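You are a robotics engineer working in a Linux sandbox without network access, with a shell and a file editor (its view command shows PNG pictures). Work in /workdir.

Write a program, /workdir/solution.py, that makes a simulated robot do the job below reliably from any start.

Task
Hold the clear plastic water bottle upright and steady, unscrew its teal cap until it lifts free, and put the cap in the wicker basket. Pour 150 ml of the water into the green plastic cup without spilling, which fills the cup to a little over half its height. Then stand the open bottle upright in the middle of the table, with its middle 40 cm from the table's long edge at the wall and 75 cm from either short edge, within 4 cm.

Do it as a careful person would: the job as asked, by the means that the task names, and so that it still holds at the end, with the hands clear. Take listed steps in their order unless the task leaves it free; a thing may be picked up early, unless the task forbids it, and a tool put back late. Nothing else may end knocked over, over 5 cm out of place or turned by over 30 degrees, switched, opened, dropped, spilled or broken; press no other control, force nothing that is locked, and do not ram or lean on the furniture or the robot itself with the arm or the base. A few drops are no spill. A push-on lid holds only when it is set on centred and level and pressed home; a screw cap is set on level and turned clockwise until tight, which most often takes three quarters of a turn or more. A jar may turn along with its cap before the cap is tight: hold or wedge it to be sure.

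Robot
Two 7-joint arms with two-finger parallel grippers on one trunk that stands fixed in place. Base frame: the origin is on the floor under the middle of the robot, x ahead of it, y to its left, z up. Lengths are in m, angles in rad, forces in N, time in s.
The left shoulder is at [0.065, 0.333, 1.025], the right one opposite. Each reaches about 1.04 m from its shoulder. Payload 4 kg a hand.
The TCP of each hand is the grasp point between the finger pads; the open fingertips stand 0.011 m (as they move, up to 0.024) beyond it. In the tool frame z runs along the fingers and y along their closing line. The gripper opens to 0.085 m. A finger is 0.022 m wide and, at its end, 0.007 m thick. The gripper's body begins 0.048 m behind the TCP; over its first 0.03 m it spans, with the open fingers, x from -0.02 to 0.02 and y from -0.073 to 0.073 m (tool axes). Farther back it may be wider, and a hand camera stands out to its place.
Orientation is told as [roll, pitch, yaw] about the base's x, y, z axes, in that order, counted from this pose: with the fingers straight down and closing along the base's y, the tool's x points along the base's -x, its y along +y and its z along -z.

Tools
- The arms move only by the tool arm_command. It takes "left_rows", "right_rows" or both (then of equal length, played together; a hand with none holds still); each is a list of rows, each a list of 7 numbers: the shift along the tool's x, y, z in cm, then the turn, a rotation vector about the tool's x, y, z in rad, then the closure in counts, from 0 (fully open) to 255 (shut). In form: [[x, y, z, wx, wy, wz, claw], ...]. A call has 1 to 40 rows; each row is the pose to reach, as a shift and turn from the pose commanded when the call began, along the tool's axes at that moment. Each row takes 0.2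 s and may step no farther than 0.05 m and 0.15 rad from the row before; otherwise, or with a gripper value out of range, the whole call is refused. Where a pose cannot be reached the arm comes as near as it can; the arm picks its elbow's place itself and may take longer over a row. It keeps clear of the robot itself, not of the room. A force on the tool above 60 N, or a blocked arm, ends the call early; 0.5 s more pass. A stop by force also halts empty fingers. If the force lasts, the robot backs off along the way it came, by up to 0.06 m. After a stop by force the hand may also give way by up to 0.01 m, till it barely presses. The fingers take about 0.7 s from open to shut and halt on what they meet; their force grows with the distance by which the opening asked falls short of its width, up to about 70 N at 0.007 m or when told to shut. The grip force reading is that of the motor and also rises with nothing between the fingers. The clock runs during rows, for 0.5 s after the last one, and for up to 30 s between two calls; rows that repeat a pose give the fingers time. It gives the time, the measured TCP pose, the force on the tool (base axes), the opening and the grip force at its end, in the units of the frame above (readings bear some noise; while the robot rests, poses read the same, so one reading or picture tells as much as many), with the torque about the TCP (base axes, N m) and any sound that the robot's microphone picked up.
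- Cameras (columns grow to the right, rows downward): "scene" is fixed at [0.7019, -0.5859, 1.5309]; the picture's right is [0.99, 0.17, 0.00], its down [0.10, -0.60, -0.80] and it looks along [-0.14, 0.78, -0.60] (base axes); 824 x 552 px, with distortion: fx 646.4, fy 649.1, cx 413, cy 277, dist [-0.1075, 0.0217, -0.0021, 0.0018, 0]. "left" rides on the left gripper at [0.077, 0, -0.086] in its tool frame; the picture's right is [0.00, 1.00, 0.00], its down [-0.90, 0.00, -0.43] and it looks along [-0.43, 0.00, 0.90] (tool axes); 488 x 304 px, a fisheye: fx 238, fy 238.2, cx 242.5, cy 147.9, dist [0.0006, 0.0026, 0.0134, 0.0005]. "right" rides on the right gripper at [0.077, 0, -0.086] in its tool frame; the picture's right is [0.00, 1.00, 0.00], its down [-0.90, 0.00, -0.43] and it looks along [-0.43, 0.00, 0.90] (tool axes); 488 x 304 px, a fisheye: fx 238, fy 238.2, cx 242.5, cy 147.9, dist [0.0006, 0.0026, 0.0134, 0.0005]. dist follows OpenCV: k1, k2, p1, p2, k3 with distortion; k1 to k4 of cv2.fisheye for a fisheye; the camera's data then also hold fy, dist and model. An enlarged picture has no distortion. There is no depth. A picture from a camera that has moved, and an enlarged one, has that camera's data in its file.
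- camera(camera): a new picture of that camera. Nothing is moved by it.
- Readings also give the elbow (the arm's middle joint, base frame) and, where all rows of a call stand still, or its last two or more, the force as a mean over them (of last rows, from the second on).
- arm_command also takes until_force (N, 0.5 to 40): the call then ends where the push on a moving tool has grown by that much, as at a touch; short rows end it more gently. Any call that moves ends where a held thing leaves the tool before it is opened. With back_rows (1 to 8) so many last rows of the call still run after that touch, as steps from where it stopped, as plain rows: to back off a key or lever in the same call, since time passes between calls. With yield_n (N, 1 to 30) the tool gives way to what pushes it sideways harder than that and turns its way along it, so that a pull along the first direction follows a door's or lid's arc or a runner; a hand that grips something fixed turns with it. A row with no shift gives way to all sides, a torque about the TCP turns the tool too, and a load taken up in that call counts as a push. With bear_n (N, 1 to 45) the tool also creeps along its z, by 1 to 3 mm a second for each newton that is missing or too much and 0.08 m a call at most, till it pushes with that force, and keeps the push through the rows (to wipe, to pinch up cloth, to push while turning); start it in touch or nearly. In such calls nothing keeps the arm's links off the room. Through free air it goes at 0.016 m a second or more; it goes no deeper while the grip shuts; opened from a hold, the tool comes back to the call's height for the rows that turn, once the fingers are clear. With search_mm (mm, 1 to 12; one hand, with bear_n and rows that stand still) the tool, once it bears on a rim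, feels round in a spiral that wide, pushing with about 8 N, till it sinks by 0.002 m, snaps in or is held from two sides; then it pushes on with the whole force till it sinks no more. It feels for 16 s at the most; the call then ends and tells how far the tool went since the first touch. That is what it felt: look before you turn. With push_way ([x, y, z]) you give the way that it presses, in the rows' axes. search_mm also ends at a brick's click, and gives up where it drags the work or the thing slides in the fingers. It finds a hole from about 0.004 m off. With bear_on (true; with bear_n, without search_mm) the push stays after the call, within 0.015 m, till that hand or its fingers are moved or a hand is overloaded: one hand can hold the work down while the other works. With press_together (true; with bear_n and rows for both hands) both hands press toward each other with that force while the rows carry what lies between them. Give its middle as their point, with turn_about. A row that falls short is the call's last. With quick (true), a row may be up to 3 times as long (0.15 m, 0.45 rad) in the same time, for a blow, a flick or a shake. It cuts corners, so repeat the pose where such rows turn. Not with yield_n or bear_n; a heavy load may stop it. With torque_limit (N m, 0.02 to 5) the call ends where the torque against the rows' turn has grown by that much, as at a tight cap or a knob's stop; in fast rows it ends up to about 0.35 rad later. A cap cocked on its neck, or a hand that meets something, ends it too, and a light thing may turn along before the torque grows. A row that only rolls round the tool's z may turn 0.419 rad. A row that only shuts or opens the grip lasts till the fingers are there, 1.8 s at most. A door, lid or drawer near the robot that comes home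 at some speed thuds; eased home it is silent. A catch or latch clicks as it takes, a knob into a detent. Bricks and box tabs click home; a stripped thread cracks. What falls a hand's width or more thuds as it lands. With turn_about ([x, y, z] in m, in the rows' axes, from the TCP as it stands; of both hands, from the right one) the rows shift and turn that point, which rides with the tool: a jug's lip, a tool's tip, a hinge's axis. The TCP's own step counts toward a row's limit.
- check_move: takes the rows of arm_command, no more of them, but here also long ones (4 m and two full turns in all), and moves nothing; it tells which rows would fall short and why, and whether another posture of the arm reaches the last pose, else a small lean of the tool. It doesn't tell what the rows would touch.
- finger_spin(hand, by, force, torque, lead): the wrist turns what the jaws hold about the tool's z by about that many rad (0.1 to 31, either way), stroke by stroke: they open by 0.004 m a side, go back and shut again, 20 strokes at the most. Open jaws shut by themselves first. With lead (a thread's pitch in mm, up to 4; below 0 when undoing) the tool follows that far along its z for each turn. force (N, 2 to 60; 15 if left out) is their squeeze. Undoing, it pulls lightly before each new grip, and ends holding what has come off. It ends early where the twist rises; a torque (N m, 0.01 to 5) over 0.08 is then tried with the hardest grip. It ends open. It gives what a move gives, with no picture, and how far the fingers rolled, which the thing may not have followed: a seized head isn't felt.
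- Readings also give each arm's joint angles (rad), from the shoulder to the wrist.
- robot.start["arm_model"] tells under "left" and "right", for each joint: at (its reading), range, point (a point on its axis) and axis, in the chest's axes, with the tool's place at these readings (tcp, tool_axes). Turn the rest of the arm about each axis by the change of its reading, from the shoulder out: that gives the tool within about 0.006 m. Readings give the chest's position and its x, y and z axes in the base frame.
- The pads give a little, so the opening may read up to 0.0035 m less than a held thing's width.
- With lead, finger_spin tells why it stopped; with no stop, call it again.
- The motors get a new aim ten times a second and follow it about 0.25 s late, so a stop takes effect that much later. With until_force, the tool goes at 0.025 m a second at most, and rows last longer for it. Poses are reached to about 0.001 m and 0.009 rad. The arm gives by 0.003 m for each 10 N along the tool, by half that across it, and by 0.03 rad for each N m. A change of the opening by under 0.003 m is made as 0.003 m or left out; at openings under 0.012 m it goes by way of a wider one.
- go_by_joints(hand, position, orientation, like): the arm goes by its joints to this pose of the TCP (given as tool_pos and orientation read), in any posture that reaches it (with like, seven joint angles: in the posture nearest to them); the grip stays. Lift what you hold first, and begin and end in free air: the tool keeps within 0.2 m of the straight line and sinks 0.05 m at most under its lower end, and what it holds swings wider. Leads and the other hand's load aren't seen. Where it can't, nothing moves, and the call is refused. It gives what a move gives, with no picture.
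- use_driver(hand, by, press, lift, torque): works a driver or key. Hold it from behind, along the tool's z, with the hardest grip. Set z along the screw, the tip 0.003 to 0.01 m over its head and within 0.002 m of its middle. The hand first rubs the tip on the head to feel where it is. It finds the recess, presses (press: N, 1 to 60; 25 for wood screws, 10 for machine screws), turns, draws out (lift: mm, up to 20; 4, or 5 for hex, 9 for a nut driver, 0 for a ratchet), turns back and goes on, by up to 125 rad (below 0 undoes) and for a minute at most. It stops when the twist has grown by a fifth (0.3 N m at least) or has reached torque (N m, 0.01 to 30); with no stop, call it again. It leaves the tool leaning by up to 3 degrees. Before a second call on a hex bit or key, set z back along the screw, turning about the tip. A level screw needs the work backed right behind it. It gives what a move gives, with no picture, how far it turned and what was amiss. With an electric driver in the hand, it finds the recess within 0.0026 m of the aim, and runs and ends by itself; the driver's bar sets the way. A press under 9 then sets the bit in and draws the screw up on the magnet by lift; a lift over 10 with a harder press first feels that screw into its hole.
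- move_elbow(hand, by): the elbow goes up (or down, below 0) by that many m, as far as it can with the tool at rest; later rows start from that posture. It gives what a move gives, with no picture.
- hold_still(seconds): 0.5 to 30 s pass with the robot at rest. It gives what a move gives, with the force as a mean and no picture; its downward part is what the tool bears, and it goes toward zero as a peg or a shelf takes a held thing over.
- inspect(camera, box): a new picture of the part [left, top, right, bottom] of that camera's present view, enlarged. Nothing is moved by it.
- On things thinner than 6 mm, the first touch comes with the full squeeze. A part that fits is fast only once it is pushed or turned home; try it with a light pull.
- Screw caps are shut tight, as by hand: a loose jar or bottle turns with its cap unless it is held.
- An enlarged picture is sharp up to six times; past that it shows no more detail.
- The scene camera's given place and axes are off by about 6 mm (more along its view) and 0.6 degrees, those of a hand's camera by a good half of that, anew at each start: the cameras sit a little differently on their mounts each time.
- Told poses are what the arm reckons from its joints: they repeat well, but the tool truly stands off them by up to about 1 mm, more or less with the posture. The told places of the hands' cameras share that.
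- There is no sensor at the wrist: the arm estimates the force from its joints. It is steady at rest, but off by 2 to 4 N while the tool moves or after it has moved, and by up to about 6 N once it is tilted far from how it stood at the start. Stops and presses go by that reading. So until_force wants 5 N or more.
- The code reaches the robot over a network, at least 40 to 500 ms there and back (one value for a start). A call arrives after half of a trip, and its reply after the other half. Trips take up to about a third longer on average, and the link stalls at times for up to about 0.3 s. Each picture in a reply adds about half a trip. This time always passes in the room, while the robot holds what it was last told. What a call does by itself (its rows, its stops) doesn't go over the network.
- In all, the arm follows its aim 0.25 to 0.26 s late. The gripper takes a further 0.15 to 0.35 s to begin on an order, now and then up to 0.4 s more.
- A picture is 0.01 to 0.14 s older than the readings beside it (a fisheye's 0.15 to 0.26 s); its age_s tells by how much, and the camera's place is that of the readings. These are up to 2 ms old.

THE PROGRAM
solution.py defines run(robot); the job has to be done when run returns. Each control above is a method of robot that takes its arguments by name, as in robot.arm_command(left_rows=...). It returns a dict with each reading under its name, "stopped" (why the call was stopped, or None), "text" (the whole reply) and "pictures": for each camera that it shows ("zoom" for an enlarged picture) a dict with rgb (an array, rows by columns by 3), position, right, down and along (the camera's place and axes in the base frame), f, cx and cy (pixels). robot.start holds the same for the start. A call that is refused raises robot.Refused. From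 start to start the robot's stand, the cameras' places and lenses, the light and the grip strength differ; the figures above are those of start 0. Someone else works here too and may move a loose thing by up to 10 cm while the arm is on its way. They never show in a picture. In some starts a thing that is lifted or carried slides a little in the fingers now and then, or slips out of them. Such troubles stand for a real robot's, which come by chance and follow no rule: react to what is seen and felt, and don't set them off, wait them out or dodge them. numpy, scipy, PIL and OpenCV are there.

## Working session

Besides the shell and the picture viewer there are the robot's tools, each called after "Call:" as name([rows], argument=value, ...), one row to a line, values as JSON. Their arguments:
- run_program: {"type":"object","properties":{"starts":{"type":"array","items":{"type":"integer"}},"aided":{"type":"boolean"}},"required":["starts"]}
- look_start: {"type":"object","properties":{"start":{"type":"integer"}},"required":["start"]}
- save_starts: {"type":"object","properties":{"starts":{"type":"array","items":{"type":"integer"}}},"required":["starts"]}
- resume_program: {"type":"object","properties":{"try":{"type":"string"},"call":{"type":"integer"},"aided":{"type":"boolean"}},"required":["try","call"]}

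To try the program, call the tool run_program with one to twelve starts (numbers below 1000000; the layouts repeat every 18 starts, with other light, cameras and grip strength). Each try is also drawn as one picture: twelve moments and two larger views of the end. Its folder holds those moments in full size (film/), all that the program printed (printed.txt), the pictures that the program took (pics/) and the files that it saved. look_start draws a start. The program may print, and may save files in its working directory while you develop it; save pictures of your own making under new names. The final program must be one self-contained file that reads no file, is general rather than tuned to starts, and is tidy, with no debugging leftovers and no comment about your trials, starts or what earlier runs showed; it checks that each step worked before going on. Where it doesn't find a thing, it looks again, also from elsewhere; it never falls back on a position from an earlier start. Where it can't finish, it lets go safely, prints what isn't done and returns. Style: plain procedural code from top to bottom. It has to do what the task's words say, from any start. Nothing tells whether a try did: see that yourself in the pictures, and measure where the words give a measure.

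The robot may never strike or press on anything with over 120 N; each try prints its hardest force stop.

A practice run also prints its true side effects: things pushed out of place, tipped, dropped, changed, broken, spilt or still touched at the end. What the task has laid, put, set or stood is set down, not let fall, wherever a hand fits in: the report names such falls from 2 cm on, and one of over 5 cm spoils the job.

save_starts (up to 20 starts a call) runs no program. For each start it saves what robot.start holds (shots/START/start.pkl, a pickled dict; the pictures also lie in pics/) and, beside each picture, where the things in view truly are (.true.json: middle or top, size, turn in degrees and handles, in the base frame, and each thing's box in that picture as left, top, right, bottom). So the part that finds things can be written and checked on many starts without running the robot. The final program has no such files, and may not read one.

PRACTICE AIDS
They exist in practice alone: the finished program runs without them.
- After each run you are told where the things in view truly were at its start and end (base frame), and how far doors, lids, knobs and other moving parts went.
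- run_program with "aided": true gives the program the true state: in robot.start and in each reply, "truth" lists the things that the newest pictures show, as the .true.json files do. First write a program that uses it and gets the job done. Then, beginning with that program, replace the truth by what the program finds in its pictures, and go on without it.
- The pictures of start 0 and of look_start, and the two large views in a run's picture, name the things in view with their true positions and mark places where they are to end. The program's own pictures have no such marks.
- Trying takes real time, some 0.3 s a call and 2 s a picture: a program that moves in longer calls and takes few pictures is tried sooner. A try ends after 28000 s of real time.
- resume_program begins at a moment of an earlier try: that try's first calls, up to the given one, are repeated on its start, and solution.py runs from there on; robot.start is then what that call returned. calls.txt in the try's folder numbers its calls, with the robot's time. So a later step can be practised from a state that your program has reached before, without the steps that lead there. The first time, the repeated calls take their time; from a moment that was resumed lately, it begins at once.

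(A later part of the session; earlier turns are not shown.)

```bash
cd /workdir; for r in 045 046 047 048 049 050 051 052 053 054; do for d in runs/${r}_start*; do echo "== $d $(grep -hE '^(PLAN|N|OPEN|CS|SEQ|YAW|SIDE|EASE)[ ,]' $d/solution.py | tr '\n' ' ' | cut -c1-100)"; cut -c1-170 $d/printed.txt | head -4; done; done 2>/dev/null | head -190
```

```text
== runs/045_start12 
[59, 66, 66] 0:5.1/0>3.7/7>3.7/6(+0) 0:5.1/0>3.7/7>3.7/6(+0) 0:5.6/0>3.7/6>3.7/7(-1) 0:5.6/1>3.7/6>3.7/6(+0)
[60, 67, 67] 0:5.6/0>3.7/7>3.7/7(-1) 0:5.6/0>3.2/8>3.2/8(-1) 0:5.1/0>3.2/8>3.2/8(+0) 0:5.1/1>3.2/0CRACKS>3.2/0(+0) END
== runs/045_start18 
[59, 66, 66] 0:5.3/0>3.2/7>3.2/7(-1) 0:5.3/0>3.6/7>3.2/7(+0) 0:5.3/1>2.8/11>2.8/11(-1) 0:5.7/0>3.6/6>3.6/6(+0)
[60, 67, 67] 0:5.7/1>3.6/6>3.6/7(-1) 0:5.7/0>3.6/6>3.6/6(+0) 0:5.7/0>3.2/9>3.2/9(-1) 0:5.3/1>4.4/7S>11.6/2S(+0)
[61, 68, 68] 0:4.7/1>2.8/11>2.8/12(+0) 0:4.7/2>4.7/12S>2.0/0CRACKS(-1) END
== runs/045_start2 
[59, 66, 66] 0:5.1/1>3.5/7>3.5/7(+1) 0:5.1/1>3.5/8>3.5/8(+1) 0:5.1/0>3.5/7>3.5/7(+0) 0:5.1/0>3.2/8>3.2/7(+0)
[60, 67, 67] 0:5.1/0>3.2/0S>3.2/0(+0) 0:5.1/0>2.3/0>2.3/0(+0) 0:5.1/0>2.3/0>2.3/0(+1) 0:5.1/0>2.3/0>2.3/0(+0)
[61, 68, 68] 0:5.1/0>2.3/0>2.3/0(+0) 0:5.1/0>2.3/0>2.3/0(+0) 0:5.1/0>2.3/0>2.3/0(+0) 0:5.1/0>2.3/0>2.3/0(+0)
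[62, 69, 69] 0:4.5/0>1.1/0>1.1/0(+0) 0:4.5/0>1.7/0>1.7/1(+0) 0:4.5/0>1.7/0>1.7/0(+0) 0:4.5/0>1.7/0>1.7/0(+0)
== runs/046_start12 
[58, [73, 63, 63, 63], 63] 0:6.4/0>2.9/10>2.9/10(-1) 0:5.9/0>4.5/3>4.5/3(+0) 0:6.4/0>5.1/0>5.1/0(-1) 0:6.4/0>2.9/10>2.9/10(-1)
[58, [73, 64, 64, 64], 64] 0:5.9/0>2.9/11>2.9/11(-1) 0:5.6/1>4.0/5>4.0/5(-1) 0:5.9/1>2.9/10>2.9/11(-1) 0:5.6/1>4.5/3>4.5/3(-1)
[58, [78, 64, 64, 64], 64] 0:6.4/0>4.5/6>4.0/3(-1) 0:5.9/0>3.2/7>3.2/8(-1) 0:6.4/0>5.9/2>4.5/4(-1) 0:6.4/0>4.8/0>3.7/5(+0)
[58, [73, 73, 64, 64], 64] 0:5.6/0>4.0/6>4.0/4(-1) 0:5.9/0>2.9/11>2.9/12(-1) 0:5.6/1>2.9/11>2.9/11(-1) 0:5.6/0>4.0/5>4.0/5(+0)
== runs/046_start18 
[58, [73, 63, 63, 63], 63] 0:6.4/0>2.8/10>2.8/10(+0) 0:5.7/1>5.3/0>5.3/0(-1) 0:6.4/1>2.8/10>2.8/10(+0) 0:5.7/0>5.3/0>5.3/0(+0)
[58, [73, 64, 64, 64], 64] 0:6.4/0>2.8/10>2.8/10(+0) 0:5.7/0>2.4/12>2.4/12(-1) 0:6.4/0>2.8/10>2.8/10(+0) 0:5.7/1>2.4/13>2.4/12(-1)
[58, [78, 64, 64, 64], 64] 0:6.4/0>5.3/1>4.0/4(-1) 0:6.0/0>3.6/0>3.6/0(+0) 0:5.7/0>3.6/0>3.6/0(-1) 0:5.7/0>3.6/0>3.6/0(+0)
[58, [73, 73, 64, 64], 64] 0:5.7/0>4.4/0>4.4/0(-1) 0:6.4/0>4.0/0>4.0/0(-1) 0:6.0/0>4.7/0>4.7/0(+0) 0:5.7/0>4.4/0>4.4/0(-1)
== runs/046_start2 
[58, [73, 63, 63, 63], 63] 0:6.3/0>2.9/11>2.9/11(+0) 0:5.7/1>5.1/0>5.1/0(+1) 0:6.3/0>2.9/10>2.9/10(+0) 0:5.7/0>5.1/0>5.1/0(+0)
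[58, [73, 64, 64, 64], 64] 0:6.3/1>2.9/11>2.9/11(+1) 0:5.7/0>3.5/5>3.9/5(+0) 0:5.7/0>2.3/12>2.3/12(+0) 0:6.3/0>2.9/10>2.9/10(+0)
[58, [78, 64, 64, 64], 64] 0:5.7/0>4.5/4>4.5/4(+1) 0:6.3/0>3.2/8>3.2/8(+0) 0:6.0/0>2.9/9>2.9/9(+0) 0:6.0/0>2.9/9>2.9/9(+0)
[58, [73, 73, 64, 64], 64] 0:5.7/0>2.3/12>2.3/12(+0) 0:6.3/0>2.9/10>2.9/11(+0) 0:5.7/0>2.3/13>2.3/12(+1) 0:6.3/0>2.9/10>2.9/11(+0)
== runs/047_start12 
Traceback (most recent call last):
== runs/047_start15 
  cap w=25.2/0 Fz=3 Mz=-0.10 z=1.0369 yaw=-90.0
  press 25 w=25.2/0 Fz=21 Mz=-0.17 z=1.0369 yaw=-90.0
   turn w=25.2/0 Fz=23 Mz=0.18 z=1.0367 yaw=-96.0
   turn w=25.2/0 Fz=25 Mz=-0.05 z=1.0369 yaw=-103.0
== runs/048_start1 
ANOMALY 1 [[67, 67, 67, 67, 67, 67]] ['3.3/0S']  [0.621, 0.07, 0.906] -89.0 [0.622, 0.07, 0.906] -89.0
[66] 2 w 4.0..4.0 F 4/5.0/6
[67] 2 w 4.0..4.0 F 4/4.8/5
[68] 2 w 3.6..3.6 F 6/6.3/6
== runs/048_start12 
ANOMALY 0 [67] ['2.9/0CRACKS']  [0.671, 0.069, 0.906] -90.0 [0.672, 0.069, 0.906] -90.0
[66] 1 w 3.2..3.2 F 10/9.7/10
== runs/048_start13 
ANOMALY 1 [67] ['2.8/0CRACKS']  [0.621, 0.071, 0.906] -88.0 [0.622, 0.071, 0.906] -88.0
[66] 2 w 3.2..4.0 F 5/6.7/8
[67] 1 w 3.2..3.2 F 9/8.6/9
[68] 1 w 2.8..2.8 F 10/9.6/10
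== runs/048_start15 
ANOMALY 0 [[67, 67, 67, 67, 67, 67]] ['2.4/0CRACKS']  [0.621, 0.07, 0.906] -89.0 [0.621, 0.071, 0.906] -89.0
[66] 1 w 4.0..4.0 F 4/4.2/4
[67] 1 w 4.0..4.0 F 5/4.9/5
[68] 1 w 3.6..3.6 F 6/6.2/6
== runs/048_start18 
ANOMALY 0 [[67, 67, 67, 67, 67, 67]] ['2.4/0S']  [0.671, 0.12, 0.906] -90.0 [0.672, 0.12, 0.906] -89.0
[66] 1 w 3.2..3.2 F 10/10.1/10
[67] 1 w 2.8..2.8 F 10/9.5/10
[68] 1 w 3.2..3.2 F 7/6.9/7
== runs/048_start2 
ANOMALY 3 [[67, 67, 67, 67, 67, 67]] ['2.9/0S']  [0.672, 0.071, 0.906] -88.0 [0.672, 0.071, 0.906] -88.0
[66] 4 w 2.9..3.2 F 8/8.8/10
[67] 4 w 2.9..2.9 F 10/11.1/12
[68] 4 w 3.2..3.2 F 7/7.0/7
== runs/048_start3 
ANOMALY 1 [67] ['3.2/0CRACKS']  [0.671, 0.12, 0.906] -89.0 [0.671, 0.12, 0.906] -89.0
[66] 2 w 3.2..4.0 F 4/6.2/8
[67] 1 w 3.2..3.2 F 8/8.1/8
[68] 1 w 3.2..3.2 F 7/7.2/7
== runs/048_start4 
ANOMALY 0 [67] ['2.3/0CRACKS']  [0.62, 0.069, 0.906] -91.0 [0.621, 0.07, 0.906] -90.0
[66] 1 w 4.0..4.0 F 5/5.0/5
== runs/048_start6 
ANOMALY 0 [67] ['5.6/0CRACK']  [0.67, 0.119, 0.906] -90.0 [0.672, 0.119, 0.906] -90.0
[66] 1 w 4.0..4.0 F 5/5.0/5
== runs/048_start9 
ANOMALY 6 [[67, 67, 67, 67, 67, 67]] ['3.2/0S']  [0.624, 0.074, 0.906] -85.0 [0.625, 0.074, 0.906] -85.0
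[66] 7 w 3.9..3.9 F 4/4.4/5
[67] 7 w 3.2..3.9 F 4/5.8/8
[68] 7 w 3.2..3.6 F 6/6.9/9
== runs/049_start12 
60 -0.1/0[1.8] -0.1/0[1.6] -0.1/0[1.9] -0.1/0[1.7] -0.1/0[1.7]
61 +0.2/0[1.7] +0.2/0[1.7] +0.2/0[1.7] +0.2/0[1.7] +0.2/0[1.6]
62 -0.5/0[1.7] -0.5/0[1.7] -0.5/0[1.7] -0.5/0[1.8] -0.5/0[1.6]
63 -0.2/0[2.0] -0.2/0[1.7] -0.2/0[1.7] -0.2/0[1.9] -0.2/0[1.9]
== runs/049_start2 
60 -0.1/0[1.3] -0.1/0[1.4] -0.1/0[1.4] -0.1/0[1.3] -0.1/0[1.6]
61 +0.2/0[1.6] +0.2/0[1.3] +0.2/0[1.4] +0.2/0[1.4] +0.2/0[1.5]
62 -0.0/0[1.4] -0.0/0[1.6] -0.0/0[1.5] -0.0/0[1.4] -0.0/0[1.4]
63 +0.3/0[1.4] +0.3/0[1.6] +0.3/0[1.3] +0.3/0[1.6] +0.3/0[1.4]
== runs/050_start1 
ANOMALY 5 [64] ['13.3/0S']  [0.622, 0.07, 0.906] -89.0 [0.622, 0.07, 0.906] -89.0
ANOMALY 7 [65] ['3.3/0S']  [0.625, 0.07, 0.906] -88.0 [0.626, 0.071, 0.906] -88.0
[68] 3.6/7 3.6/6 3.6/6 3.6/6 3.6/6 3.6/7 3.6/6 3.6/7
[64] 3.3/7 4.8/2 3.3/7 3.3/8 3.3/8 4.4/3 4.8/2
== runs/050_start12 
ANOMALY 1 [69] ['3.2/0CRACKS']  [0.675, 0.067, 0.906] -90.0 [0.677, 0.067, 0.906] -90.0
[68] 3.7/8 3.7/7 3.7/7 3.7/7 3.7/7 3.7/7 3.7/6 3.7/7
[64] 3.2/8 3.2/8 4.5/2 3.2/8 3.7/8 3.7/9 3.2/8 3.2/9
[69] 3.2/7
== runs/050_start15 
ANOMALY 1 [65] ['4.0/0S']  [0.623, 0.071, 0.906] -88.0 [0.624, 0.071, 0.906] -87.0
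[68] 3.6/7 3.6/6 3.6/6 3.6/6 3.6/6 3.6/6 3.6/6 3.6/7
[64] 3.2/8 3.2/9 3.2/8 3.6/8 3.2/7 3.2/8 3.2/8 3.2/8
[69] 3.6/7 3.6/6 3.6/6 3.6/7 3.6/6 3.6/7 3.6/7 3.6/7
== runs/050_start18 
ANOMALY 1 [69] ['2.0/0CRACKS']  [0.673, 0.12, 0.906] -89.0 [0.673, 0.12, 0.906] -89.0
[68] 3.2/7 3.2/8 3.2/8 3.2/7 3.2/8 3.2/7 3.2/7 3.2/8
[64] 3.2/9 4.4/3 3.2/9 4.4/3 2.8/9 4.4/3 3.2/8 4.4/3
[69] 2.4/12
== runs/050_start2 
ANOMALY 0 [69] ['2.3/0CRACKS']  [0.672, 0.073, 0.906] -87.0 [0.673, 0.073, 0.906] -87.0
[68] 3.2/8 3.2/7 3.2/8 3.2/8 3.2/8 3.2/8 3.2/8 3.2/7
[64] 3.2/8 4.5/2 3.2/8 4.5/3 3.2/9 4.5/3 3.2/8 4.5/3
== runs/050_start3 
ANOMALY 1 [69] ['2.8/0CRACKS']  [0.673, 0.121, 0.906] -88.0 [0.673, 0.121, 0.906] -88.0
[68] 3.6/7 3.6/6 3.6/7 3.6/7 3.6/7 3.6/6 3.6/7 3.6/6
[64] 3.2/8 3.6/8 3.6/7 3.2/8 3.2/7 3.2/7 4.4/2 3.2/8
[69] 3.6/7
== runs/051_start1 
grip ['3.6/7']
3.6/7 [16, -1, 1] t0 | 3.6/7 [16, -1, 1] t94 | 3.6/6 [16, 0, 1] t0 | 3.6/7 [16, 0, 0] t0 | 3.6/8 [16, 0, 0] t94 | 3.6/7 [16, 0, 1] t0 | 3.6/6 [16, 0, 0] t0 | 3.6/8 [16, 0
4.4/11:0.58 4.4/12:0.51 3.6/9:0.17 4.0/9:0.50 4.4/12:0.47 4.0/10:0.27 3.6/8:0.48 4.4/12:0.39 4.4/11:0.41 3.6/7:0.40 4.4/11:0.50 4.4/12:0.55 3.6/8S:0.10 4.0/10:0.54 4.4/12
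4.4/13:-0.76/F38/y75 4.4/12:-0.81/F41/y76 4.4/12:-0.74/F41/y79 4.4/12:-0.69/F42/y79 4.4/12:-0.57/F39/y80 4.4/12:-0.39/F39/y79 4.4/11:-0.17/F41/y79 4.4/12:-0.17/F41/y79 4.
== runs/051_start12 
grip ['3.7/8']
3.7/7 [16, 1, 0] t0 | 3.7/8 [17, -1, 0] t94 | 3.7/6 [17, 1, 0] t0 | 3.2/7 [16, 1, 1] t0 | 3.7/7 [16, -1, 0] t94 | 3.2/7 [16, 1, 0] t0 | 3.2/7 [16, 1, 1] t0 | 3.7/8 [17, -
4.0/11:0.66 4.5/13:0.57 3.7/9:0.30 3.7/9S:0.18 4.5/12:0.57 4.0/11:0.26 3.2/7:0.17 4.0/12:0.32 4.5/12:0.39 3.7/7S:0.25 4.0/10:0.59 4.0/16:0.49 3.7/13:0.34 4.0/0CRACKS:-0.0
2.4/1:-0.12/F26/y77 2.4/1:-0.32/F38/y81 2.4/1:-0.28/F39/y86 2.4/2:-0.34/F40/y90 2.4/1:-0.22/F39/y95 2.4/1:-0.21/F42/y100 2.4/1:-0.36/F40/y104 2.4/2:-0.38/F40/y110 2.4/2:-
== runs/051_start15 
grip ['3.6/7']
3.6/7 [11, 0, -1] t2 | 3.6/8 [11, 1, -1] t95 | 3.6/6 [11, 0, -1] t2 | 3.6/6 [11, 0, 0] t1 | 3.6/7 [11, 0, -1] t94 | 3.6/7 [11, 0, -1] t0 | 3.6/7 [5, 1, -1] t2 | 3.6/8 [3,
Traceback (most recent call last):
== runs/051_start18 
grip ['3.6/8']
3.2/7 [16, 1, -1] t0 | 3.6/9 [13, 1, 0] t95 | 3.2/7 [16, 1, 0] t0 | 3.2/8 [16, 1, -1] t0 | 3.6/8 [14, 1, 0] t95 | 3.2/8 [17, 1, 0] t0 | 3.2/8 [16, 1, 0] t0 | 3.6/8 [14, 1
4.0/12:0.53 4.4/14:0.44 3.6/9:0.03 3.6/11:0.57 4.0/13:0.45 3.2/14:0.21 3.6/10S:0.53 4.0/14:0.64 3.6/17:0.17 3.2/8:0.00 3.6/11S:0.42 4.0/14:0.44 4.0/13:0.20 3.2/8S:0.31 4.
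3.2/7:-0.43/F38/y87 3.6/10:-0.84/F40/y91 3.6/11:-1.02/F40/y92 3.6/11:-0.73/F42/y92 3.6/10:-0.56/F40/y92 3.6/10:-0.43/F40/y92 3.6/10:-0.21/F41/y92 3.6/11:-0.09/F41/y92 3.6
== runs/051_start2 
grip ['3.2/7']
3.2/7 [16, -1, 0] t0 | 3.5/8 [16, 0, 0] t95 | 3.2/7 [17, 0, 0] t0 | 3.2/7 [16, -1, 0] t0 | 3.5/9 [16, 0, 0] t94 | 3.2/8 [17, 0, 0] t0 | 3.2/7 [16, -1, 0] t0 | 3.5/8 [16, 
3.9/12:0.49 4.5/15:0.39 3.5/9S:0.09 3.5/10:0.43 4.5/14:0.42 3.9/11:0.17 3.5/8S:0.39 3.9/12:0.34 3.9/13:0.23 3.2/7:0.12 3.5/9S:0.33 3.9/13:0.33 3.9/13:0.17 3.2/7:0.12 3.5/
3.5/10:-0.46/F41/y85 3.2/8S:-0.23/F4/y89 3.5/10:-0.81/F24/y92 3.5/11:-0.82/F39/y94 3.9/12:-0.78/F42/y96 3.9/12:-0.80/F41/y97 3.9/13:-0.57/F39/y97 3.9/11:-0.48/F40/y97 3.9
== runs/052_start1 
grip ['3.6/7', '3.6/6']
3.6/6 [16, 0, -1] t0 | 3.6/7 [17, -1, 0] t95 | 3.6/7 [17, 0, -1] t0
4.0/11:0.41 4.4/12:0.31 3.6/8:0.11 4.0/10:0.33 4.4/12:0.39 4.0/10:0.10 3.6/7:0.39 4.4/12:0.42 4.0/11:0.32 3.6/6:0.32 4.4/11:0.43 4.4/12:0.39 3.6/7:0.16 4.0/10:0.50 4.4/12
4.4/12:-0.80/F38/y72 4.4/12:-0.85/F41/y74 4.4/12:-0.74/F39/y75 4.4/13:-0.81/F42/y76 4.4/12:-0.67/F40/y76 4.4/12:-0.37/F40/y75 4.4/13:-0.32/F41/y75 4.4/12:-0.14/F42/y75 4.
== runs/052_start12 
grip ['3.7/8', '3.7/7']
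3.7/8 [16, 0, 1] t0 | 3.7/8 [16, -1, 1] t94 | 3.7/7 [17, 1, 1] t0
4.0/12:0.45 4.5/13:0.37 3.7/9:0.20 4.0/10:0.55 4.5/13:0.56 4.0/11:0.24 3.7/8:0.53 4.5/13:0.67 4.0/12:0.40 3.2/8:0.33 4.0/12:0.52 4.5/13:0.47 3.7/7:0.24 4.0/11:0.65 4.5/13
4.5/12:-0.65/F40/y73 4.5/13:-0.69/F39/y76 4.5/13:-0.71/F40/y79 4.5/13:-0.66/F41/y80 4.5/12:-0.84/F40/y80 4.5/13:-0.62/F39/y80 4.5/13:-0.29/F42/y80 4.5/13:-0.27/F41/y80 4.
== runs/052_start15 
grip ['3.6/7', '3.6/7']
3.6/7 [17, 0, 1] t0 | 3.6/8 [16, 0, 0] t95 | 3.6/7 [17, 0, 1] t0
4.0/10:0.52 4.4/13:0.79 4.0/9:0.40 4.0/9:0.78 4.4/12:0.75 4.0/10:0.34 3.6/8:0.79 4.4/12:0.59 4.4/11:0.59 3.6/6:0.49 4.4/11:0.56 4.4/11:0.60 3.6/7:0.28 4.0/10:0.49 4.4/12:
4.4/12:-0.73/F40/y72 4.4/12:-0.56/F40/y76 4.4/12:-0.67/F40/y77 4.4/13:-0.86/F41/y79 4.4/12:-0.44/F40/y79 4.4/12:-0.43/F42/y79 4.4/12:-0.29/F40/y79 4.4/12:-0.05/F42/y79 4.
== runs/052_start18 
grip ['3.2/7', '3.2/7']
3.2/8 [15, 1, -1] t0 | 3.6/9 [14, 1, -1] t95 | 3.2/8 [16, 1, 0] t0
4.0/12:0.52 4.4/14:0.22 3.6/9:0.05 3.6/10:0.45 4.4/14:0.44 4.0/11:0.08 3.6/9:0.30 4.0/13:0.41 4.0/12:0.32 3.2/8:0.22 4.0/13:0.57 4.0/13:0.39 3.2/8:-0.01 4.0/11:0.29 4.4/1
4.4/14:-0.72/F39/y71 4.4/15:-0.79/F40/y75 4.4/14:-0.65/F42/y80 4.0/11:-0.53/F39/y85 3.6/9:-0.70/F40/y90 3.6/8:-0.83/F40/y92 3.6/9:-0.78/F39/y93 3.6/8:-0.74/F39/y93 3.6/9:
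== runs/052_start2 
grip ['3.2/7', '3.2/8']
3.2/7 [16, -1, 0] t0 | 3.5/8 [16, 0, 0] t95 | 3.2/7 [16, -1, 1] t0
3.9/12:0.49 4.5/14:0.36 3.5/9:0.17 3.9/11:0.46 3.9/14:0.42 3.9/11:0.14 3.5/8:0.36 3.9/13:0.46 3.9/12:0.26 3.2/8:0.27 3.9/13:0.52 4.5/13:0.26 3.5/8:0.04 3.9/13:0.39 4.5/15
4.5/14:-0.67/F39/y72 4.5/14:-0.66/F40/y76 3.9/14:-0.54/F40/y82 3.9/11:-0.50/F40/y87 3.5/8:-0.40/F42/y92 3.5/10:-0.84/F36/y93 3.5/10:-0.75/F40/y94 3.5/10:-0.55/F42/y94 3.5
== runs/052_start3 
grip ['3.6/8', '3.6/7']
3.6/8 [17, 0, 1] t0 | 3.6/8 [17, 0, 0] t94 | 3.6/7 [17, 0, 1] t0
4.0/11:0.50 4.4/12:0.37 3.6/7:0.21 4.0/10:0.38 4.4/12:0.36 4.0/9:0.07 3.6/8:0.36 4.4/13:0.40 4.4/11:0.30 3.6/7:0.22 4.4/11:0.33 4.4/12:0.18 3.6/7:-0.08 4.0/11:0.43 4.4/12
4.4/12:-0.83/F41/y72 4.4/12:-0.80/F38/y75 4.4/13:-0.97/F40/y76 4.4/13:-0.74/F41/y76 4.4/13:-0.69/F39/y77 4.4/13:-0.45/F39/y76 4.4/12:-0.43/F39/y76 4.4/13:-0.17/F40/y76 4.
== runs/052_start4 
grip ['3.7/7', '3.7/7']
3.7/7 [16, 0, -1] t0 | 3.7/8 [15, 0, 0] t95 | 3.3/7 [16, 0, -1] t0
4.0/11:0.47 4.4/13:0.49 3.7/9:0.29 4.0/10:0.69 4.4/13:0.44 4.0/11:0.40 3.7/8:0.43 4.4/13:0.53 4.0/11:0.35 3.3/7:0.34 4.0/12:0.54 4.4/12:0.38 3.7/8:0.20 4.0/10:0.65 4.4/14
4.4/14:-0.78/F39/y71 4.4/13:-0.79/F42/y72 4.4/13:-0.88/F40/y73 4.4/13:-0.56/F42/y73 4.4/13:-0.48/F40/y73 4.4/12:-0.32/F42/y73 4.4/13:-0.18/F39/y72 4.4/13:-0.05/F39/y72 4.
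== runs/052_start6 
grip ['3.7/7', '3.7/8']
3.7/6 [17, 0, 0] t0 | 3.7/8 [17, 0, 1] t95 | 3.7/7 [17, 0, 1] t0
4.0/11:0.75 4.5/12:0.52 3.7/9:0.37 4.0/10:0.60 4.5/12:0.58 4.0/10:0.64 3.7/8:0.65 4.5/12:0.61 4.0/11:0.41 3.7/7:0.52 4.5/12:0.30 4.5/12:0.45 3.7/7:0.23 4.0/11:0.65 4.5/12
4.5/12:-0.65/F40/y71 4.5/13:-0.57/F40/y75 4.5/13:-0.51/F40/y80 4.0/10:-0.11/F40/y86 3.7/7:-0.33/F39/y91 3.7/9:-0.65/F40/y94 4.0/9:-0.58/F39/y96 4.0/10:-0.45/F42/y96 4.0/9
== runs/053_start20 
30 -2.0:7 -1.9:8 -1.8:8 -1.8:7 -1.7:7 -1.4:7 -1.4:8 -1.3:7 -1.3:8 -0.8:8 -0.8:8 -0.5:8 -0.4:8 -0.4:7 -0.3:8 -0.2:7 -0.1:7 0.4:8 0.5:8 0.5:8 0.9:8 1.0:7 1.2:8 1.2:8 1.3:8 
== runs/053_start21 
30 -2.0:8 -1.8:6 -1.6:7 -1.6:7 -1.4:7 -1.1:7 -0.9:7 -0.9:7 -0.7:7 -0.3:8 0.1:7 0.1:7 0.3:7 0.3:7 0.3:7 0.4:7 0.5:8 0.5:8 0.5:8 0.6:8 0.7:7 0.8:8 0.9:8 1.0:8 1.0:9 1.1:8 1
== runs/053_start22 
```

```bash
cd /workdir; wc -l src/*; cat src/build.sh; cat src/a_head.py; cat src/d_steps.py
```

```text
   90 src/a_head.py
  234 src/b_see.py
    3 src/build.sh
  183 src/c_move.py
  495 src/d_steps.py
   54 src/z_debug.py
 1059 total
cd /workdir/src
if [ "$1" = clean ]; then cat a_head.py b_see.py c_move.py d_steps.py > ../solution.py; else cat a_head.py b_see.py c_move.py d_steps.py z_debug.py > ../solution.py; fi
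python3 -m py_compile ../solution.py && echo built
"""Open the water bottle, put its cap in the basket, pour 150 ml into the cup, stand the bottle mid-table.

The right hand holds the bottle from the side. The left hand surveys the table, unscrews the cap
and then watches the water line in the cup. Lengths are in m and places in the base frame; the
place of a standing thing is the middle of its foot.
"""
import warnings

import cv2
import numpy as np
from scipy.ndimage import map_coordinates
from scipy.optimize import least_squares
from scipy.spatial.transform import Rotation

UP = np.array([0.0, 0.0, 1.0])
FINGERS_DOWN = np.diag([-1.0, 1.0, -1.0])
CAMERA_AT, CAMERA_PITCH = np.array([0.077, 0.0, -0.086]), 0.4457
SHOULDERS = {'left': np.array([0.065, 0.333, 1.025]), 'right': np.array([0.065, -0.333, 1.025])}
WRIST_TO_TCP = 0.31

TABLE_LENGTH, TABLE_DEPTH = 1.5, 0.8
BOTTLE_RADIUS, BANDS = 0.0335, ((0.072, 0.081), (0.117, 0.128))
RING_HEIGHT, RING_RADII, MOUTH_HEIGHT, MOUTH_RADIUS = 0.2165, (0.0125, 0.016), 0.233, 0.0125
CAP_TOP, CAP_RADIUS = 0.236, 0.016
CUP_HEIGHT, RIM_RADIUS, CUP_INNER_RADIUS, CUP_TAPER, CUP_DEPTH = 0.0995, 0.0361, 0.0352, 0.088, 0.0965
BASKET_HALF, BASKET_HEIGHT = np.array([0.17, 0.11]), 0.11

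# Lowest and highest hue (degrees), saturation and value.
COLOURS = {'teal': ((168, 0.45, 30), (202, 2, 999)), 'green': ((75, 0.33, 4), (155, 2, 999)),
           'wood': ((22, 0.64, 35), (52, 2, 999)), 'wicker': ((18, 0.2, 12), (55, 0.64, 999)),
           'finger': ((-99, -1, -99), (999, 0.3, 55))}

GRIP_HEIGHT, BOTTLE_CLOSURES = 0.10, (68, 64)
HOLD_YAWS = np.radians(np.arange(-45, 76, 30))
WANTED_ML = 150

state = {}


class Stuck(Exception):
    """A step cannot be finished."""


class Slipped(Stuck):
    """What a hand held has left its fingers."""


# ---------------------------------------------------------------- geometry

def unit(v):
    return v / np.linalg.norm(v, axis=-1, keepdims=True)


def heading(angle):
    """Level unit vectors at these angles from the base's x."""
    return np.stack([np.cos(angle), np.sin(angle), np.zeros_like(angle)], -1)


def turned(axis, angle):
    return Rotation.from_rotvec(axis * angle).as_matrix()


def frame(z, x):
    """Axes with this z, and their x as near to the given one as can be."""
    z = unit(np.array(z, float))
    x = unit(x - z * np.dot(x, z))
    return np.c_[x, np.cross(z, x), z]


def grid(*ranges):
    return np.stack(np.meshgrid(*ranges, indexing='ij'), -1).reshape(-1, len(ranges))


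def apart(a, b):
    """Level distance."""
    return np.linalg.norm((a - b)[..., :2], axis=-1)


def tool_pose(hand):
    reading = state['reading']
    axes = Rotation.from_euler('xyz', reading[hand + '_orientation']).as_matrix() @ FINGERS_DOWN
    return np.array(reading[hand + '_tool_pos']), axes


def viewing_pose(eye, target, top):
    """Tool pose that puts its camera at eye, looking at target, with the picture's top towards top."""
    axes = frame(target - eye, top) @ turned(np.array([0.0, 1.0, 0.0]), CAMERA_PITCH)
    return eye - axes @ CAMERA_AT, axes


# ---------------------------------------------------------------- the table and what is on it

def survey(robot):
    """Checks the hands' cameras against their fingers, then finds the table, bottle, cup and basket."""
    for hand in ('left', 'right'):
        if reading(hand, 'gripper_width') < 0.083:
            grip(robot, hand, 0)
        mount = find_mount(look(robot, hand), hand)
        if mount is None:
            roll(robot, hand, -0.8)
            mount = find_mount(look(robot, hand), hand)
        if mount is not None:
            state['mount'][hand] = mount
    for aside in (0.0, -0.12, 0.12):
        pic = survey_view(robot, aside)
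        table = find_table(pic)
        if table is not None:
            break
    else:
        raise Stuck('the edges of the table are nowhere to be seen')
    state['table'] = table
    for name, find in (('bottle', find_bottle), ('cup', find_cup), ('basket', find_basket)):
        state[name] = search(robot, name, find, pic)
    change_posture(robot, 'right', [0.49, 0.0, table[2] + 0.37], frame(heading(0.2), UP),
                   like=[0.6, 0.4, -0.4, 2.4, -0.6, -1.4, 0.3])


# ---------------------------------------------------------------- holding and carrying the bottle

def holds_bottle():
    return state['claw']['right'] > 0 and reading('right', 'gripper_force') > 3


def right_way():
    """The level way that the right fingers point."""
    return unit(tool_pose('right')[1][:, 2] * [1, 1, 0])


def bottle_stands(robot):
    """Whether the right camera shows the bottle standing on the table between the fingers. Notes its place."""
    foot, score = fit_label(look(robot, 'right'), np.r_[tool_pose('right')[0][:2], state['table'][2]])
    if score < 0.03 or abs(foot[2] - state['table'][2]) > 0.008:
        return False
    state['bottle'] = np.r_[foot[:2], state['table'][2]]
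    return True


def approach_bottle(robot):
    """Brings the open right hand round the bottle, looking on the way. Gives up if something has moved."""
    foot, along = best_hold(state['bottle'][None], np.zeros(1))
    axes, room = frame(along, UP), room_for_hand(foot, along)
    rise(robot, 'right', 0.32, within=0.05)
    move(robot, 'right', foot - 0.12 * along + 0.32 * UP, axes, within=0.04)
    for back, height in ((0.12, 0.17), (0.07, GRIP_HEIGHT)):
        move(robot, 'right', foot - back * along + height * UP, axes, within=0.04)
        glance(robot)
        pic = look(robot, 'right')
        state['bottle'] = search(robot, 'bottle', find_bottle, pic, foot)
        seen, score = fit_label(pic, state['bottle'])
        if apart(state['bottle'], foot) > 0.03 or score < 0.025 or room_for_hand(foot, along) < min(room - 0.02, 0.01):
            return False
        foot = state['bottle'] = seen
    state['table'][2] = foot[2]
    move(robot, 'right', foot - 0.06 * along + GRIP_HEIGHT * UP, step=0.015)
    move(robot, 'right', foot + GRIP_HEIGHT * UP, axes, step=0.015)
    return True


def take_bottle(robot):
    """Grips the standing bottle anew with the right hand, which may be round it already.

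    The bottle is thin: the jaws close on it in one go, well centred, and then ease off so as not to crush it.
    """
    grip(robot, 'right', 0)
    round_it = tool_pose('right')[0][2] < state['table'][2] + GRIP_HEIGHT + 0.05
    for _ in range(5):
        if (round_it or approach_bottle(robot)) and bottle_stands(robot):
            break
        round_it = False
    else:
        raise Stuck('the right hand did not get round the bottle')
    move(robot, 'right', state['bottle'] + GRIP_HEIGHT * UP, frame(right_way(), UP), step=0.01)
    for claw in BOTTLE_CLOSURES:
        grip(robot, 'right', claw)
    if not holds_bottle():
        raise Slipped('the right hand closed on nothing')
    state['ring'] = np.array([RING_HEIGHT - GRIP_HEIGHT, 0, 0])


def carry_bottle(robot, foot, along):
    """Carries the bottle upright to over this place: just clear of the table, or over cup and basket."""
    start, end = tool_pose('right'), (foot + GRIP_HEIGHT * UP, frame(along, UP))
    free = all(room_for_hand(p, a[:, 2]) > 0.01 for p, a in line(start, end, 0.02, 0.1))
    lift = 0.03 if free else BASKET_HEIGHT + 0.035
    rise(robot, 'right', GRIP_HEIGHT + lift, step=0.02, within=0.03)
    if holds_bottle():
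        move(robot, 'right', end[0] + lift * UP, end[1], step=0.025, turn=0.08, within=0.03)
    if not holds_bottle():
        raise Slipped('the bottle has left the right hand')


def set_bottle_down(robot):
    """Lowers the bottle till it is seen to stand, or is felt twice at the same height."""
    tcp, standing = tool_pose('right')[0], state['table'][2] + GRIP_HEIGHT
    state['bottle'] = np.r_[tcp[:2], state['table'][2]]
    if tcp[2] > standing + 0.05:
        move(robot, 'right', np.r_[tcp[:2], standing + 0.045], step=0.02)
    for _ in range(3):
        before = tool_pose('right')[0][2]
        touched = feel(robot, 'right', np.r_[tcp[:2], standing - 0.02], 5)
        if bottle_stands(robot) or touched and before - tool_pose('right')[0][2] < 0.006:
            return
    raise Stuck('the bottle did not meet the table')


def leave_bottle(robot):
    """Opens the right hand and draws it back from the standing bottle."""
    grip(robot, 'right', 0)
    move(robot, 'right', tool_pose('right')[0] - 0.12 * right_way(), step=0.02, within=0.05)


# ---------------------------------------------------------------- the cap

def holds_cap():
    return state['claw']['left'] == 255 and 0.012 < reading('left', 'gripper_width') < 0.04


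def left_hand_over_table(robot):
    """Readies the left hand, fingers down, with its wrist in the middle of its travel."""
    rise(robot, 'left', 0.33, within=0.1)
    change_posture(robot, 'left', [0.45, 0.25, state['table'][2] + 0.42], frame(-UP, heading(0.0)),
                   like=[0.6, 0.3, 0.45, 1.1, -0.15, 1.8, -0.25])


def bring_bottle_in_reach(robot):
    """Stands the bottle, in the right hand, where the left hand can come down on its cap."""
    if not holds_bottle():
        take_bottle(robot)
    if left_reaches(state['bottle'] + (CAP_TOP + 0.06) * UP):
        return
    feet = places(None, 0.01)
    feet = feet[left_reaches(feet + (CAP_TOP + 0.068) * UP) & (feet[:, 0] > state['table'][0] - TABLE_DEPTH / 2 + 0.11)]
    carry_bottle(robot, *best_hold(feet, apart(feet, state['bottle'])))
    set_bottle_down(robot)
    take_bottle(robot)


def sight_cap(robot):
    """The top of the cap, seen from two opposite sides, which winds the wrist up for the turn. Notes if it is gone."""
    top = state['bottle'] + CAP_TOP * UP
    left_hand_over_table(robot)
    move(robot, 'left', top + 0.06 * UP, within=0.02)
    seen = []
    for turn in (0, np.pi):
        if turn:
            roll(robot, 'left', turn)
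        pic = zoom(robot, 'left', look(robot, 'left'), top, 0.04)
        middle, score = fit_cap(pic, top)
        if score < 0.12:
            return None
        if sample(pic, colour(pic, 'teal'), middle + arc(0.004, 0, 144, 5)).mean() < 0.2:
            state['capped'] = False
            return None
        sight = middle - pic['position']
        seen.append(middle + sight * (top[2] - middle[2]) / sight[2])
    return np.mean(seen, 0) if apart(*seen) < 0.015 else None


def twist_cap_off(robot, top, press):
    """Grips the cap and gives it most of a turn. Tells whether it then lifts free and leaves the bottle standing."""
    axes = frame(-UP, tool_pose('left')[1][:, 0])
    grip(robot, 'left', 100)
    move(robot, 'left', top + 0.03 * UP, axes, step=0.01)
    move(robot, 'left', top + 0.01 * UP, axes, step=0.005)
    grip(robot, 'left', 255)
    if not holds_cap():
        return False
    play(robot, 'left', [[0, 0, 0, 0, 0, -max(a, 0)] for a in np.linspace(-0.25, 1.4, 34)], bear_n=press)
    play(robot, 'left', [[0, 0, 0, 0, 0, -a] for a in np.linspace(0.2, 4.4, 22)], bear_n=5)
    held_back = play(robot, 'left', [[0, 0, -z, 0, 0, 0] for z in np.linspace(0.002, 0.02, 10)], until_force=9)
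    if not held_back and bottle_stands(robot):
        return True
    move(robot, 'left', top + 0.01 * UP, step=0.005)
    return False


def unscrew_cap(robot):
    """Takes the cap off while the right hand holds the bottle. Pressing down helps to keep the bottle from turning."""
    for press in (40, 45, 45, 45):
        grip(robot, 'left', 0)
        rise(robot, 'left', 0.29, within=0.03)
        bring_bottle_in_reach(robot)
        top = sight_cap(robot)
        if top is not None and twist_cap_off(robot, top, press):
            state['capped'] = False
        if not state['capped']:
            return
    raise Stuck('the cap does not come off')


def come_over_basket(robot):
    """Brings the left hand to just over the basket's rim. Tells whether the basket's sides are still on either side."""
    foot, lengthwise = state['basket'][:3], heading(state['basket'][3])
    for back, height in ((0.11, 0.29), (0.035, 0.17)):
        move(robot, 'left', foot - back * lengthwise + height * UP, frame(-UP, lengthwise), within=0.03)
    seen = find_basket(look(robot, 'left'), foot)
    return seen is not None and abs(in_basket(seen[:3])[1]) < 0.022 and abs(seen[3] - state['basket'][3]) < 0.2


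def lower_cap(robot):
    """Lowers the held cap till it rests on something. Gives the height of the TCP over the table."""
    if not feel(robot, 'left', np.r_[tool_pose('left')[0][:2], state['table'][2] + 0.01], 6):
        raise Stuck('the cap met nothing to lie on')
    return tool_pose('left')[0][2] - state['table'][2]


def leave_cap(robot):
    grip(robot, 'left', 110)
    rise(robot, 'left', 0.18, within=0.03)
    grip(robot, 'left', 0)


def lay_cap_in_basket(robot):
    """Sets the held cap down on the basket's floor."""
    rise(robot, 'left', 0.29, step=0.015, within=0.1)
    roll(robot, 'left', -reading('left', 'joint angles')[6] - 0.25)
    for _ in range(4):
        if come_over_basket(robot) and lower_cap(robot) < 0.055:
            return leave_cap(robot)
        state['basket'] = search(robot, 'basket', find_basket, survey_view(robot), state['basket'][:3])
        left_hand_over_table(robot)
    raise Stuck('the basket does not stay in place')


def pick_up_cap(robot, cap):
    """Tries to take the cap up from the table, with the hand turned and leaning to keep clear of cup and basket."""
    ways = [frame(-UP - lean * heading(yaw), heading(yaw))
            for lean in (0, 0.6) for yaw in np.radians([0, 45, -45, 90, -90, 135, -135])]
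    outline = grid([-0.02, 0.1], [-0.06, 0.06], [-0.1])
    room = [min(gap(cap + outline @ axes.T).min(), 0.03) * left_reaches(cap - 0.16 * axes[:, 2], axes[:, 2])
            for axes in ways]
    axes = ways[np.argmax(room)]
    if max(room) < 0.01:
        raise Stuck('the cap lies where the left hand cannot get at it')
    grasp = 0.026 * UP - 0.02 * axes[:, 2] * [1, 1, 0]
    left_hand_over_table(robot)
    move(robot, 'left', cap + grasp - 0.13 * axes[:, 2], axes, within=0.03)
    seen = find_loose_cap(look(robot, 'left'), cap)
    if seen is None or apart(seen, cap) > 0.03:
        return
    grip(robot, 'left', 60)
    move(robot, 'left', seen + grasp - 0.12 * axes[:, 2], step=0.015)
    if not feel(robot, 'left', seen + grasp, 6):
        grip(robot, 'left', 255)
    move(robot, 'left', seen + grasp - 0.13 * axes[:, 2], step=0.02, within=0.03)


def lies_in_basket(cap):
    return cap is not None and (abs(in_basket(cap)[:2]) < BASKET_HALF).all()


def stow_cap(robot):
    """Lays the cap in the basket and sees that it lies there. If it has fallen elsewhere, the bottle makes way."""
    for _ in range(4):
        if holds_cap():
            lay_cap_in_basket(robot)
            if lies_in_basket(find_loose_cap(look(robot, 'left'), state['basket'][:3])):
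                return
        grip(robot, 'left', 0)
        survey_view(robot)
        glance(robot)
        carry_bottle_to_cup(robot)
        cap = search(robot, 'cap', find_loose_cap, look(robot, 'left'))
        if lies_in_basket(cap):
            return
        pick_up_cap(robot, cap)
    raise Stuck('the cap does not stay in the fingers')


# ---------------------------------------------------------------- pouring

def carry_bottle_to_cup(robot):
    """Carries the bottle to the right of the cup. Gives the way that the fingers point for pouring."""
    yaws = np.radians(np.arange(-40, 71, 5))
    along = heading(yaws)
    feet = state['cup'] - 0.125 * np.cross(UP, along)
    cost = abs(yaws - 0.25) + 9 * ~(right_reaches(feet, along) & right_reaches(feet - 0.03 * along, along))
    best = (cost + 9 * (room_for_hand(feet, along) < 0.005)).argmin()
    carry_bottle(robot, feet[best], along[best])
    return along[best]


def watch_cup(robot, along):
    """Sets the left camera opposite the bottle, looking down into the cup. Gives its picture."""
    toward = turned(UP, np.radians(105)) @ along
    target = state['cup'] + 0.08 * UP
    eye = target + 0.32 * (np.cos(np.radians(59)) * toward + np.sin(np.radians(59)) * UP)
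    position, axes = viewing_pose(eye, target, turned(UP, np.radians(-70)) @ toward)
    move(robot, 'left', position + 0.08 * toward + 0.06 * UP, axes, within=0.06)
    move(robot, 'left', position, axes, within=0.04)
    return look(robot, 'left')


def left_hand_aside(robot):
    rise(robot, 'left', 0.3, within=0.1)
    move(robot, 'left', np.array([0.45, 0.33, state['table'][2] + 0.42]), frame(-UP, heading(0.0)), within=0.1)


def beside_cup(along, tilt):
    """The right hand's pose, high beside the cup, with the bottle tipped towards it by this many degrees."""
    return (state['cup'] - 0.125 * np.cross(UP, along) + 0.17 * UP, turned(-along, np.radians(tilt)) @ frame(along, UP))


def pouring_pose(along, tilt):
    """The right hand's pose with the bottle's lip over the cup's middle, and shoulder and foot clear."""
    angle, ahead = np.radians(tilt), np.cross(UP, along)
    axes = turned(-along, angle) @ frame(along, UP)
    over = max(0.015, 0.015 + 0.045 / np.tan(angle), 0.07 + MOUTH_HEIGHT * np.cos(angle) - CUP_HEIGHT)
    lip = state['cup'] + 0.005 * ahead + (CUP_HEIGHT + over) * UP
    mouth = lip + MOUTH_RADIUS * (np.sin(angle) * UP - np.cos(angle) * ahead)
    return mouth - axes @ (state['ring'] + [MOUTH_HEIGHT - RING_HEIGHT, 0, 0]), axes


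def tip(robot, along, tilts):
    follow(robot, 'right', [pouring_pose(along, tilt) for tilt in tilts])


def stand_upright(robot):
    """Takes the tipped bottle back from the cup and turns it upright."""
    along, tilt = right_way(), np.degrees(np.arccos(np.clip(tool_pose('right')[1][2, 0], -1, 1)))
    if tilt > 75:
        tip(robot, along, np.linspace(tilt, 70, 12))
    if tilt > 62:
        move(robot, 'right', *beside_cup(along, 62), step=0.012, turn=0.04, within=0.03)
    if tilt > 5:
        move(robot, 'right', *beside_cup(along, 0), turn=0.07, within=0.03)


def inspect_cup(robot, pic):
    """Millilitres in the cup; None if it has moved or its water line is lost. Notes how the bottle sits in the hand."""
    if not holds_bottle():
        raise Stuck('the bottle has left the right hand')
    rim = state['cup'] + CUP_HEIGHT * UP
    close = zoom(robot, 'left', pic, rim + 0.002 * UP, 0.06)
    seen, fit = fit_rim(close, rim)
    if fit < 0.4 or apart(seen, rim) > 0.008:
        return None
    ring, score = fit_ring(close)
    if score > 0.06 and np.linalg.norm(ring - state['ring']) > 0.003:
        state['ring'] = ring
    volume = water_in_cup(close, seen)
    if volume == 0 and state['water'] > 60:
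        return None
    state['water'] = volume
    return volume


def line_up_with_cup(robot):
    """Brings the tipped bottle over the cup. Gives the way of the fingers and the left camera's picture."""
    for _ in range(4):
        left_hand_aside(robot)
        along, cup = carry_bottle_to_cup(robot), state['cup']
        pic = watch_cup(robot, along)
        seen = find_cup(pic, cup)
        state['cup'] = search(robot, 'cup', find_cup, pic) if seen is None else seen
        if seen is None or apart(seen, cup) > 0.025:
            continue
        rim, fit = fit_rim(zoom(robot, 'left', pic, seen + 0.1 * UP, 0.07), seen + CUP_HEIGHT * UP)
        if fit < 0.4:
            continue
        state['cup'] = np.r_[rim[:2], state['table'][2]]
        move(robot, 'right', *beside_cup(along, 0), step=0.02, within=0.02)
        move(robot, 'right', *beside_cup(along, 62), turn=0.07)
        move(robot, 'right', *pouring_pose(along, 70), step=0.012, turn=0.04)
        if inspect_cup(robot, pic) is not None:
            return along, pic
        stand_upright(robot)
    raise Stuck('the bottle cannot be lined up with the cup')


def pour_most(robot, along, pic):
    """Tips the bottle for a thin, steady stream till the cup is nearly filled to the mark. Gives the last tilt."""
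    tip(robot, along, np.linspace(70, 75, 5))
    tilt, before, then = 75, None, state['reading']['time_s']
    while tilt < 110:
        volume = inspect_cup(robot, pic)
        if volume is None:
            break
        period = max(state['reading']['time_s'] - then, 1)
        flow = 0 if before is None else min(max(volume - before, 0) / period, 30 if before else 12)
        if volume + flow * (0.6 + period) > WANTED_ML - 5:
            break
        before, then = volume, state['reading']['time_s']
        wanted = np.clip((WANTED_ML - volume) / 4, 6, 14)
        tilt += np.clip(0.08 * (wanted - flow) + 0.03 * flow * period, -1.5, 1.0)
        tip(robot, along, [tilt])
    return tilt


def top_up(robot, along, pic, tilt):
    """Lets the water settle and adds short dashes till the amount is right. Gives the amount, if it shows."""
    for dashes_left in range(6, -1, -1):
        tip(robot, along, [tilt - 3, tilt - 6, tilt - 7])
        wait(robot, 3)
        volume = inspect_cup(robot, pic)
        if volume is None or volume > WANTED_ML - 6 or tilt > 110 or not dashes_left:
            break
        tilt += min(WANTED_ML - volume, 30) / 30
        tip(robot, along, [*np.linspace(tilt - 7, tilt, 7)[1:], *[tilt] * 3])
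    tip(robot, along, np.linspace(tilt - 7, 70, 10))
    wait(robot, 2)
    return volume


def pour(robot):
    for _ in range(3):
        if not holds_bottle():
            take_bottle(robot)
        along, pic = line_up_with_cup(robot)
        volume = top_up(robot, along, pic, pour_most(robot, along, pic))
        stand_upright(robot)
        if volume is not None:
            break
    else:
        raise Stuck('the water in the cup does not stay in view')
    left_hand_aside(robot)
    print(f'The cup holds about {volume:.0f} ml.')
    if abs(volume - WANTED_ML) > 15:
        print(f'Not done: the amount is not {WANTED_ML} ml.')


# ---------------------------------------------------------------- the whole job

def stand_bottle_in_the_middle(robot):
    for _ in range(3):
        if not holds_bottle():
            take_bottle(robot)
        feet = state['table'] + grid(*[np.arange(-0.02, 0.021, 0.01)] * 2, [0.0])
        feet = feet[apart(feet, state['table']) < 0.023]
        carry_bottle(robot, *best_hold(feet, 4 * apart(feet, state['table'])))
        set_bottle_down(robot)
        leave_bottle(robot)
        state['bottle'] = search(robot, 'bottle', find_bottle, look(robot, 'right'), state['bottle'])
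        rise(robot, 'right', 0.3, within=0.1)
        if apart(state['bottle'], state['table']) < 0.035:
            return
    raise Stuck('the bottle does not stay in the middle of the table')


def free_left_hand(robot):
    if holds_cap() and not state['capped']:
        lower_cap(robot)
        leave_cap(robot)
    grip(robot, 'left', 0)
    left_hand_aside(robot)


def free_right_hand(robot):
    if holds_bottle():
        stand_upright(robot)
        if not bottle_stands(robot):
            carry_bottle(robot, *best_hold(state['bottle'][None], np.zeros(1)))
            set_bottle_down(robot)
        leave_bottle(robot)
    grip(robot, 'right', 0)
    rise(robot, 'right', 0.3, within=0.1)


def attempt(robot, step):
    """Runs a step, anew if something slips. Tells whether it worked."""
    for _ in range(3):
        try:
            step(robot)
            return True
        except Slipped as why:
            print(f'Trouble: {why}.')
        except (Stuck, robot.Refused) as why:
            print(f'Trouble: {why}.')
            break
    return False


def run(robot):
    state.clear()
    state.update(reading=robot.start, claw={'left': 0, 'right': 0}, mount={}, capped=True, water=0.0)
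    steps = [(survey, 'find the things'), (unscrew_cap, 'unscrew the cap'), (stow_cap, 'put the cap in the basket'),
             (pour, 'pour the water'), (stand_bottle_in_the_middle, 'stand the bottle in the middle of the table')]
    while steps and attempt(robot, steps[0][0]):
        steps.pop(0)
    if not steps:
        return
    if 'table' in state:
        attempt(robot, free_left_hand)
        attempt(robot, free_right_hand)
    print('Not done:', '; '.join(words for _, words in steps) + '.')
```

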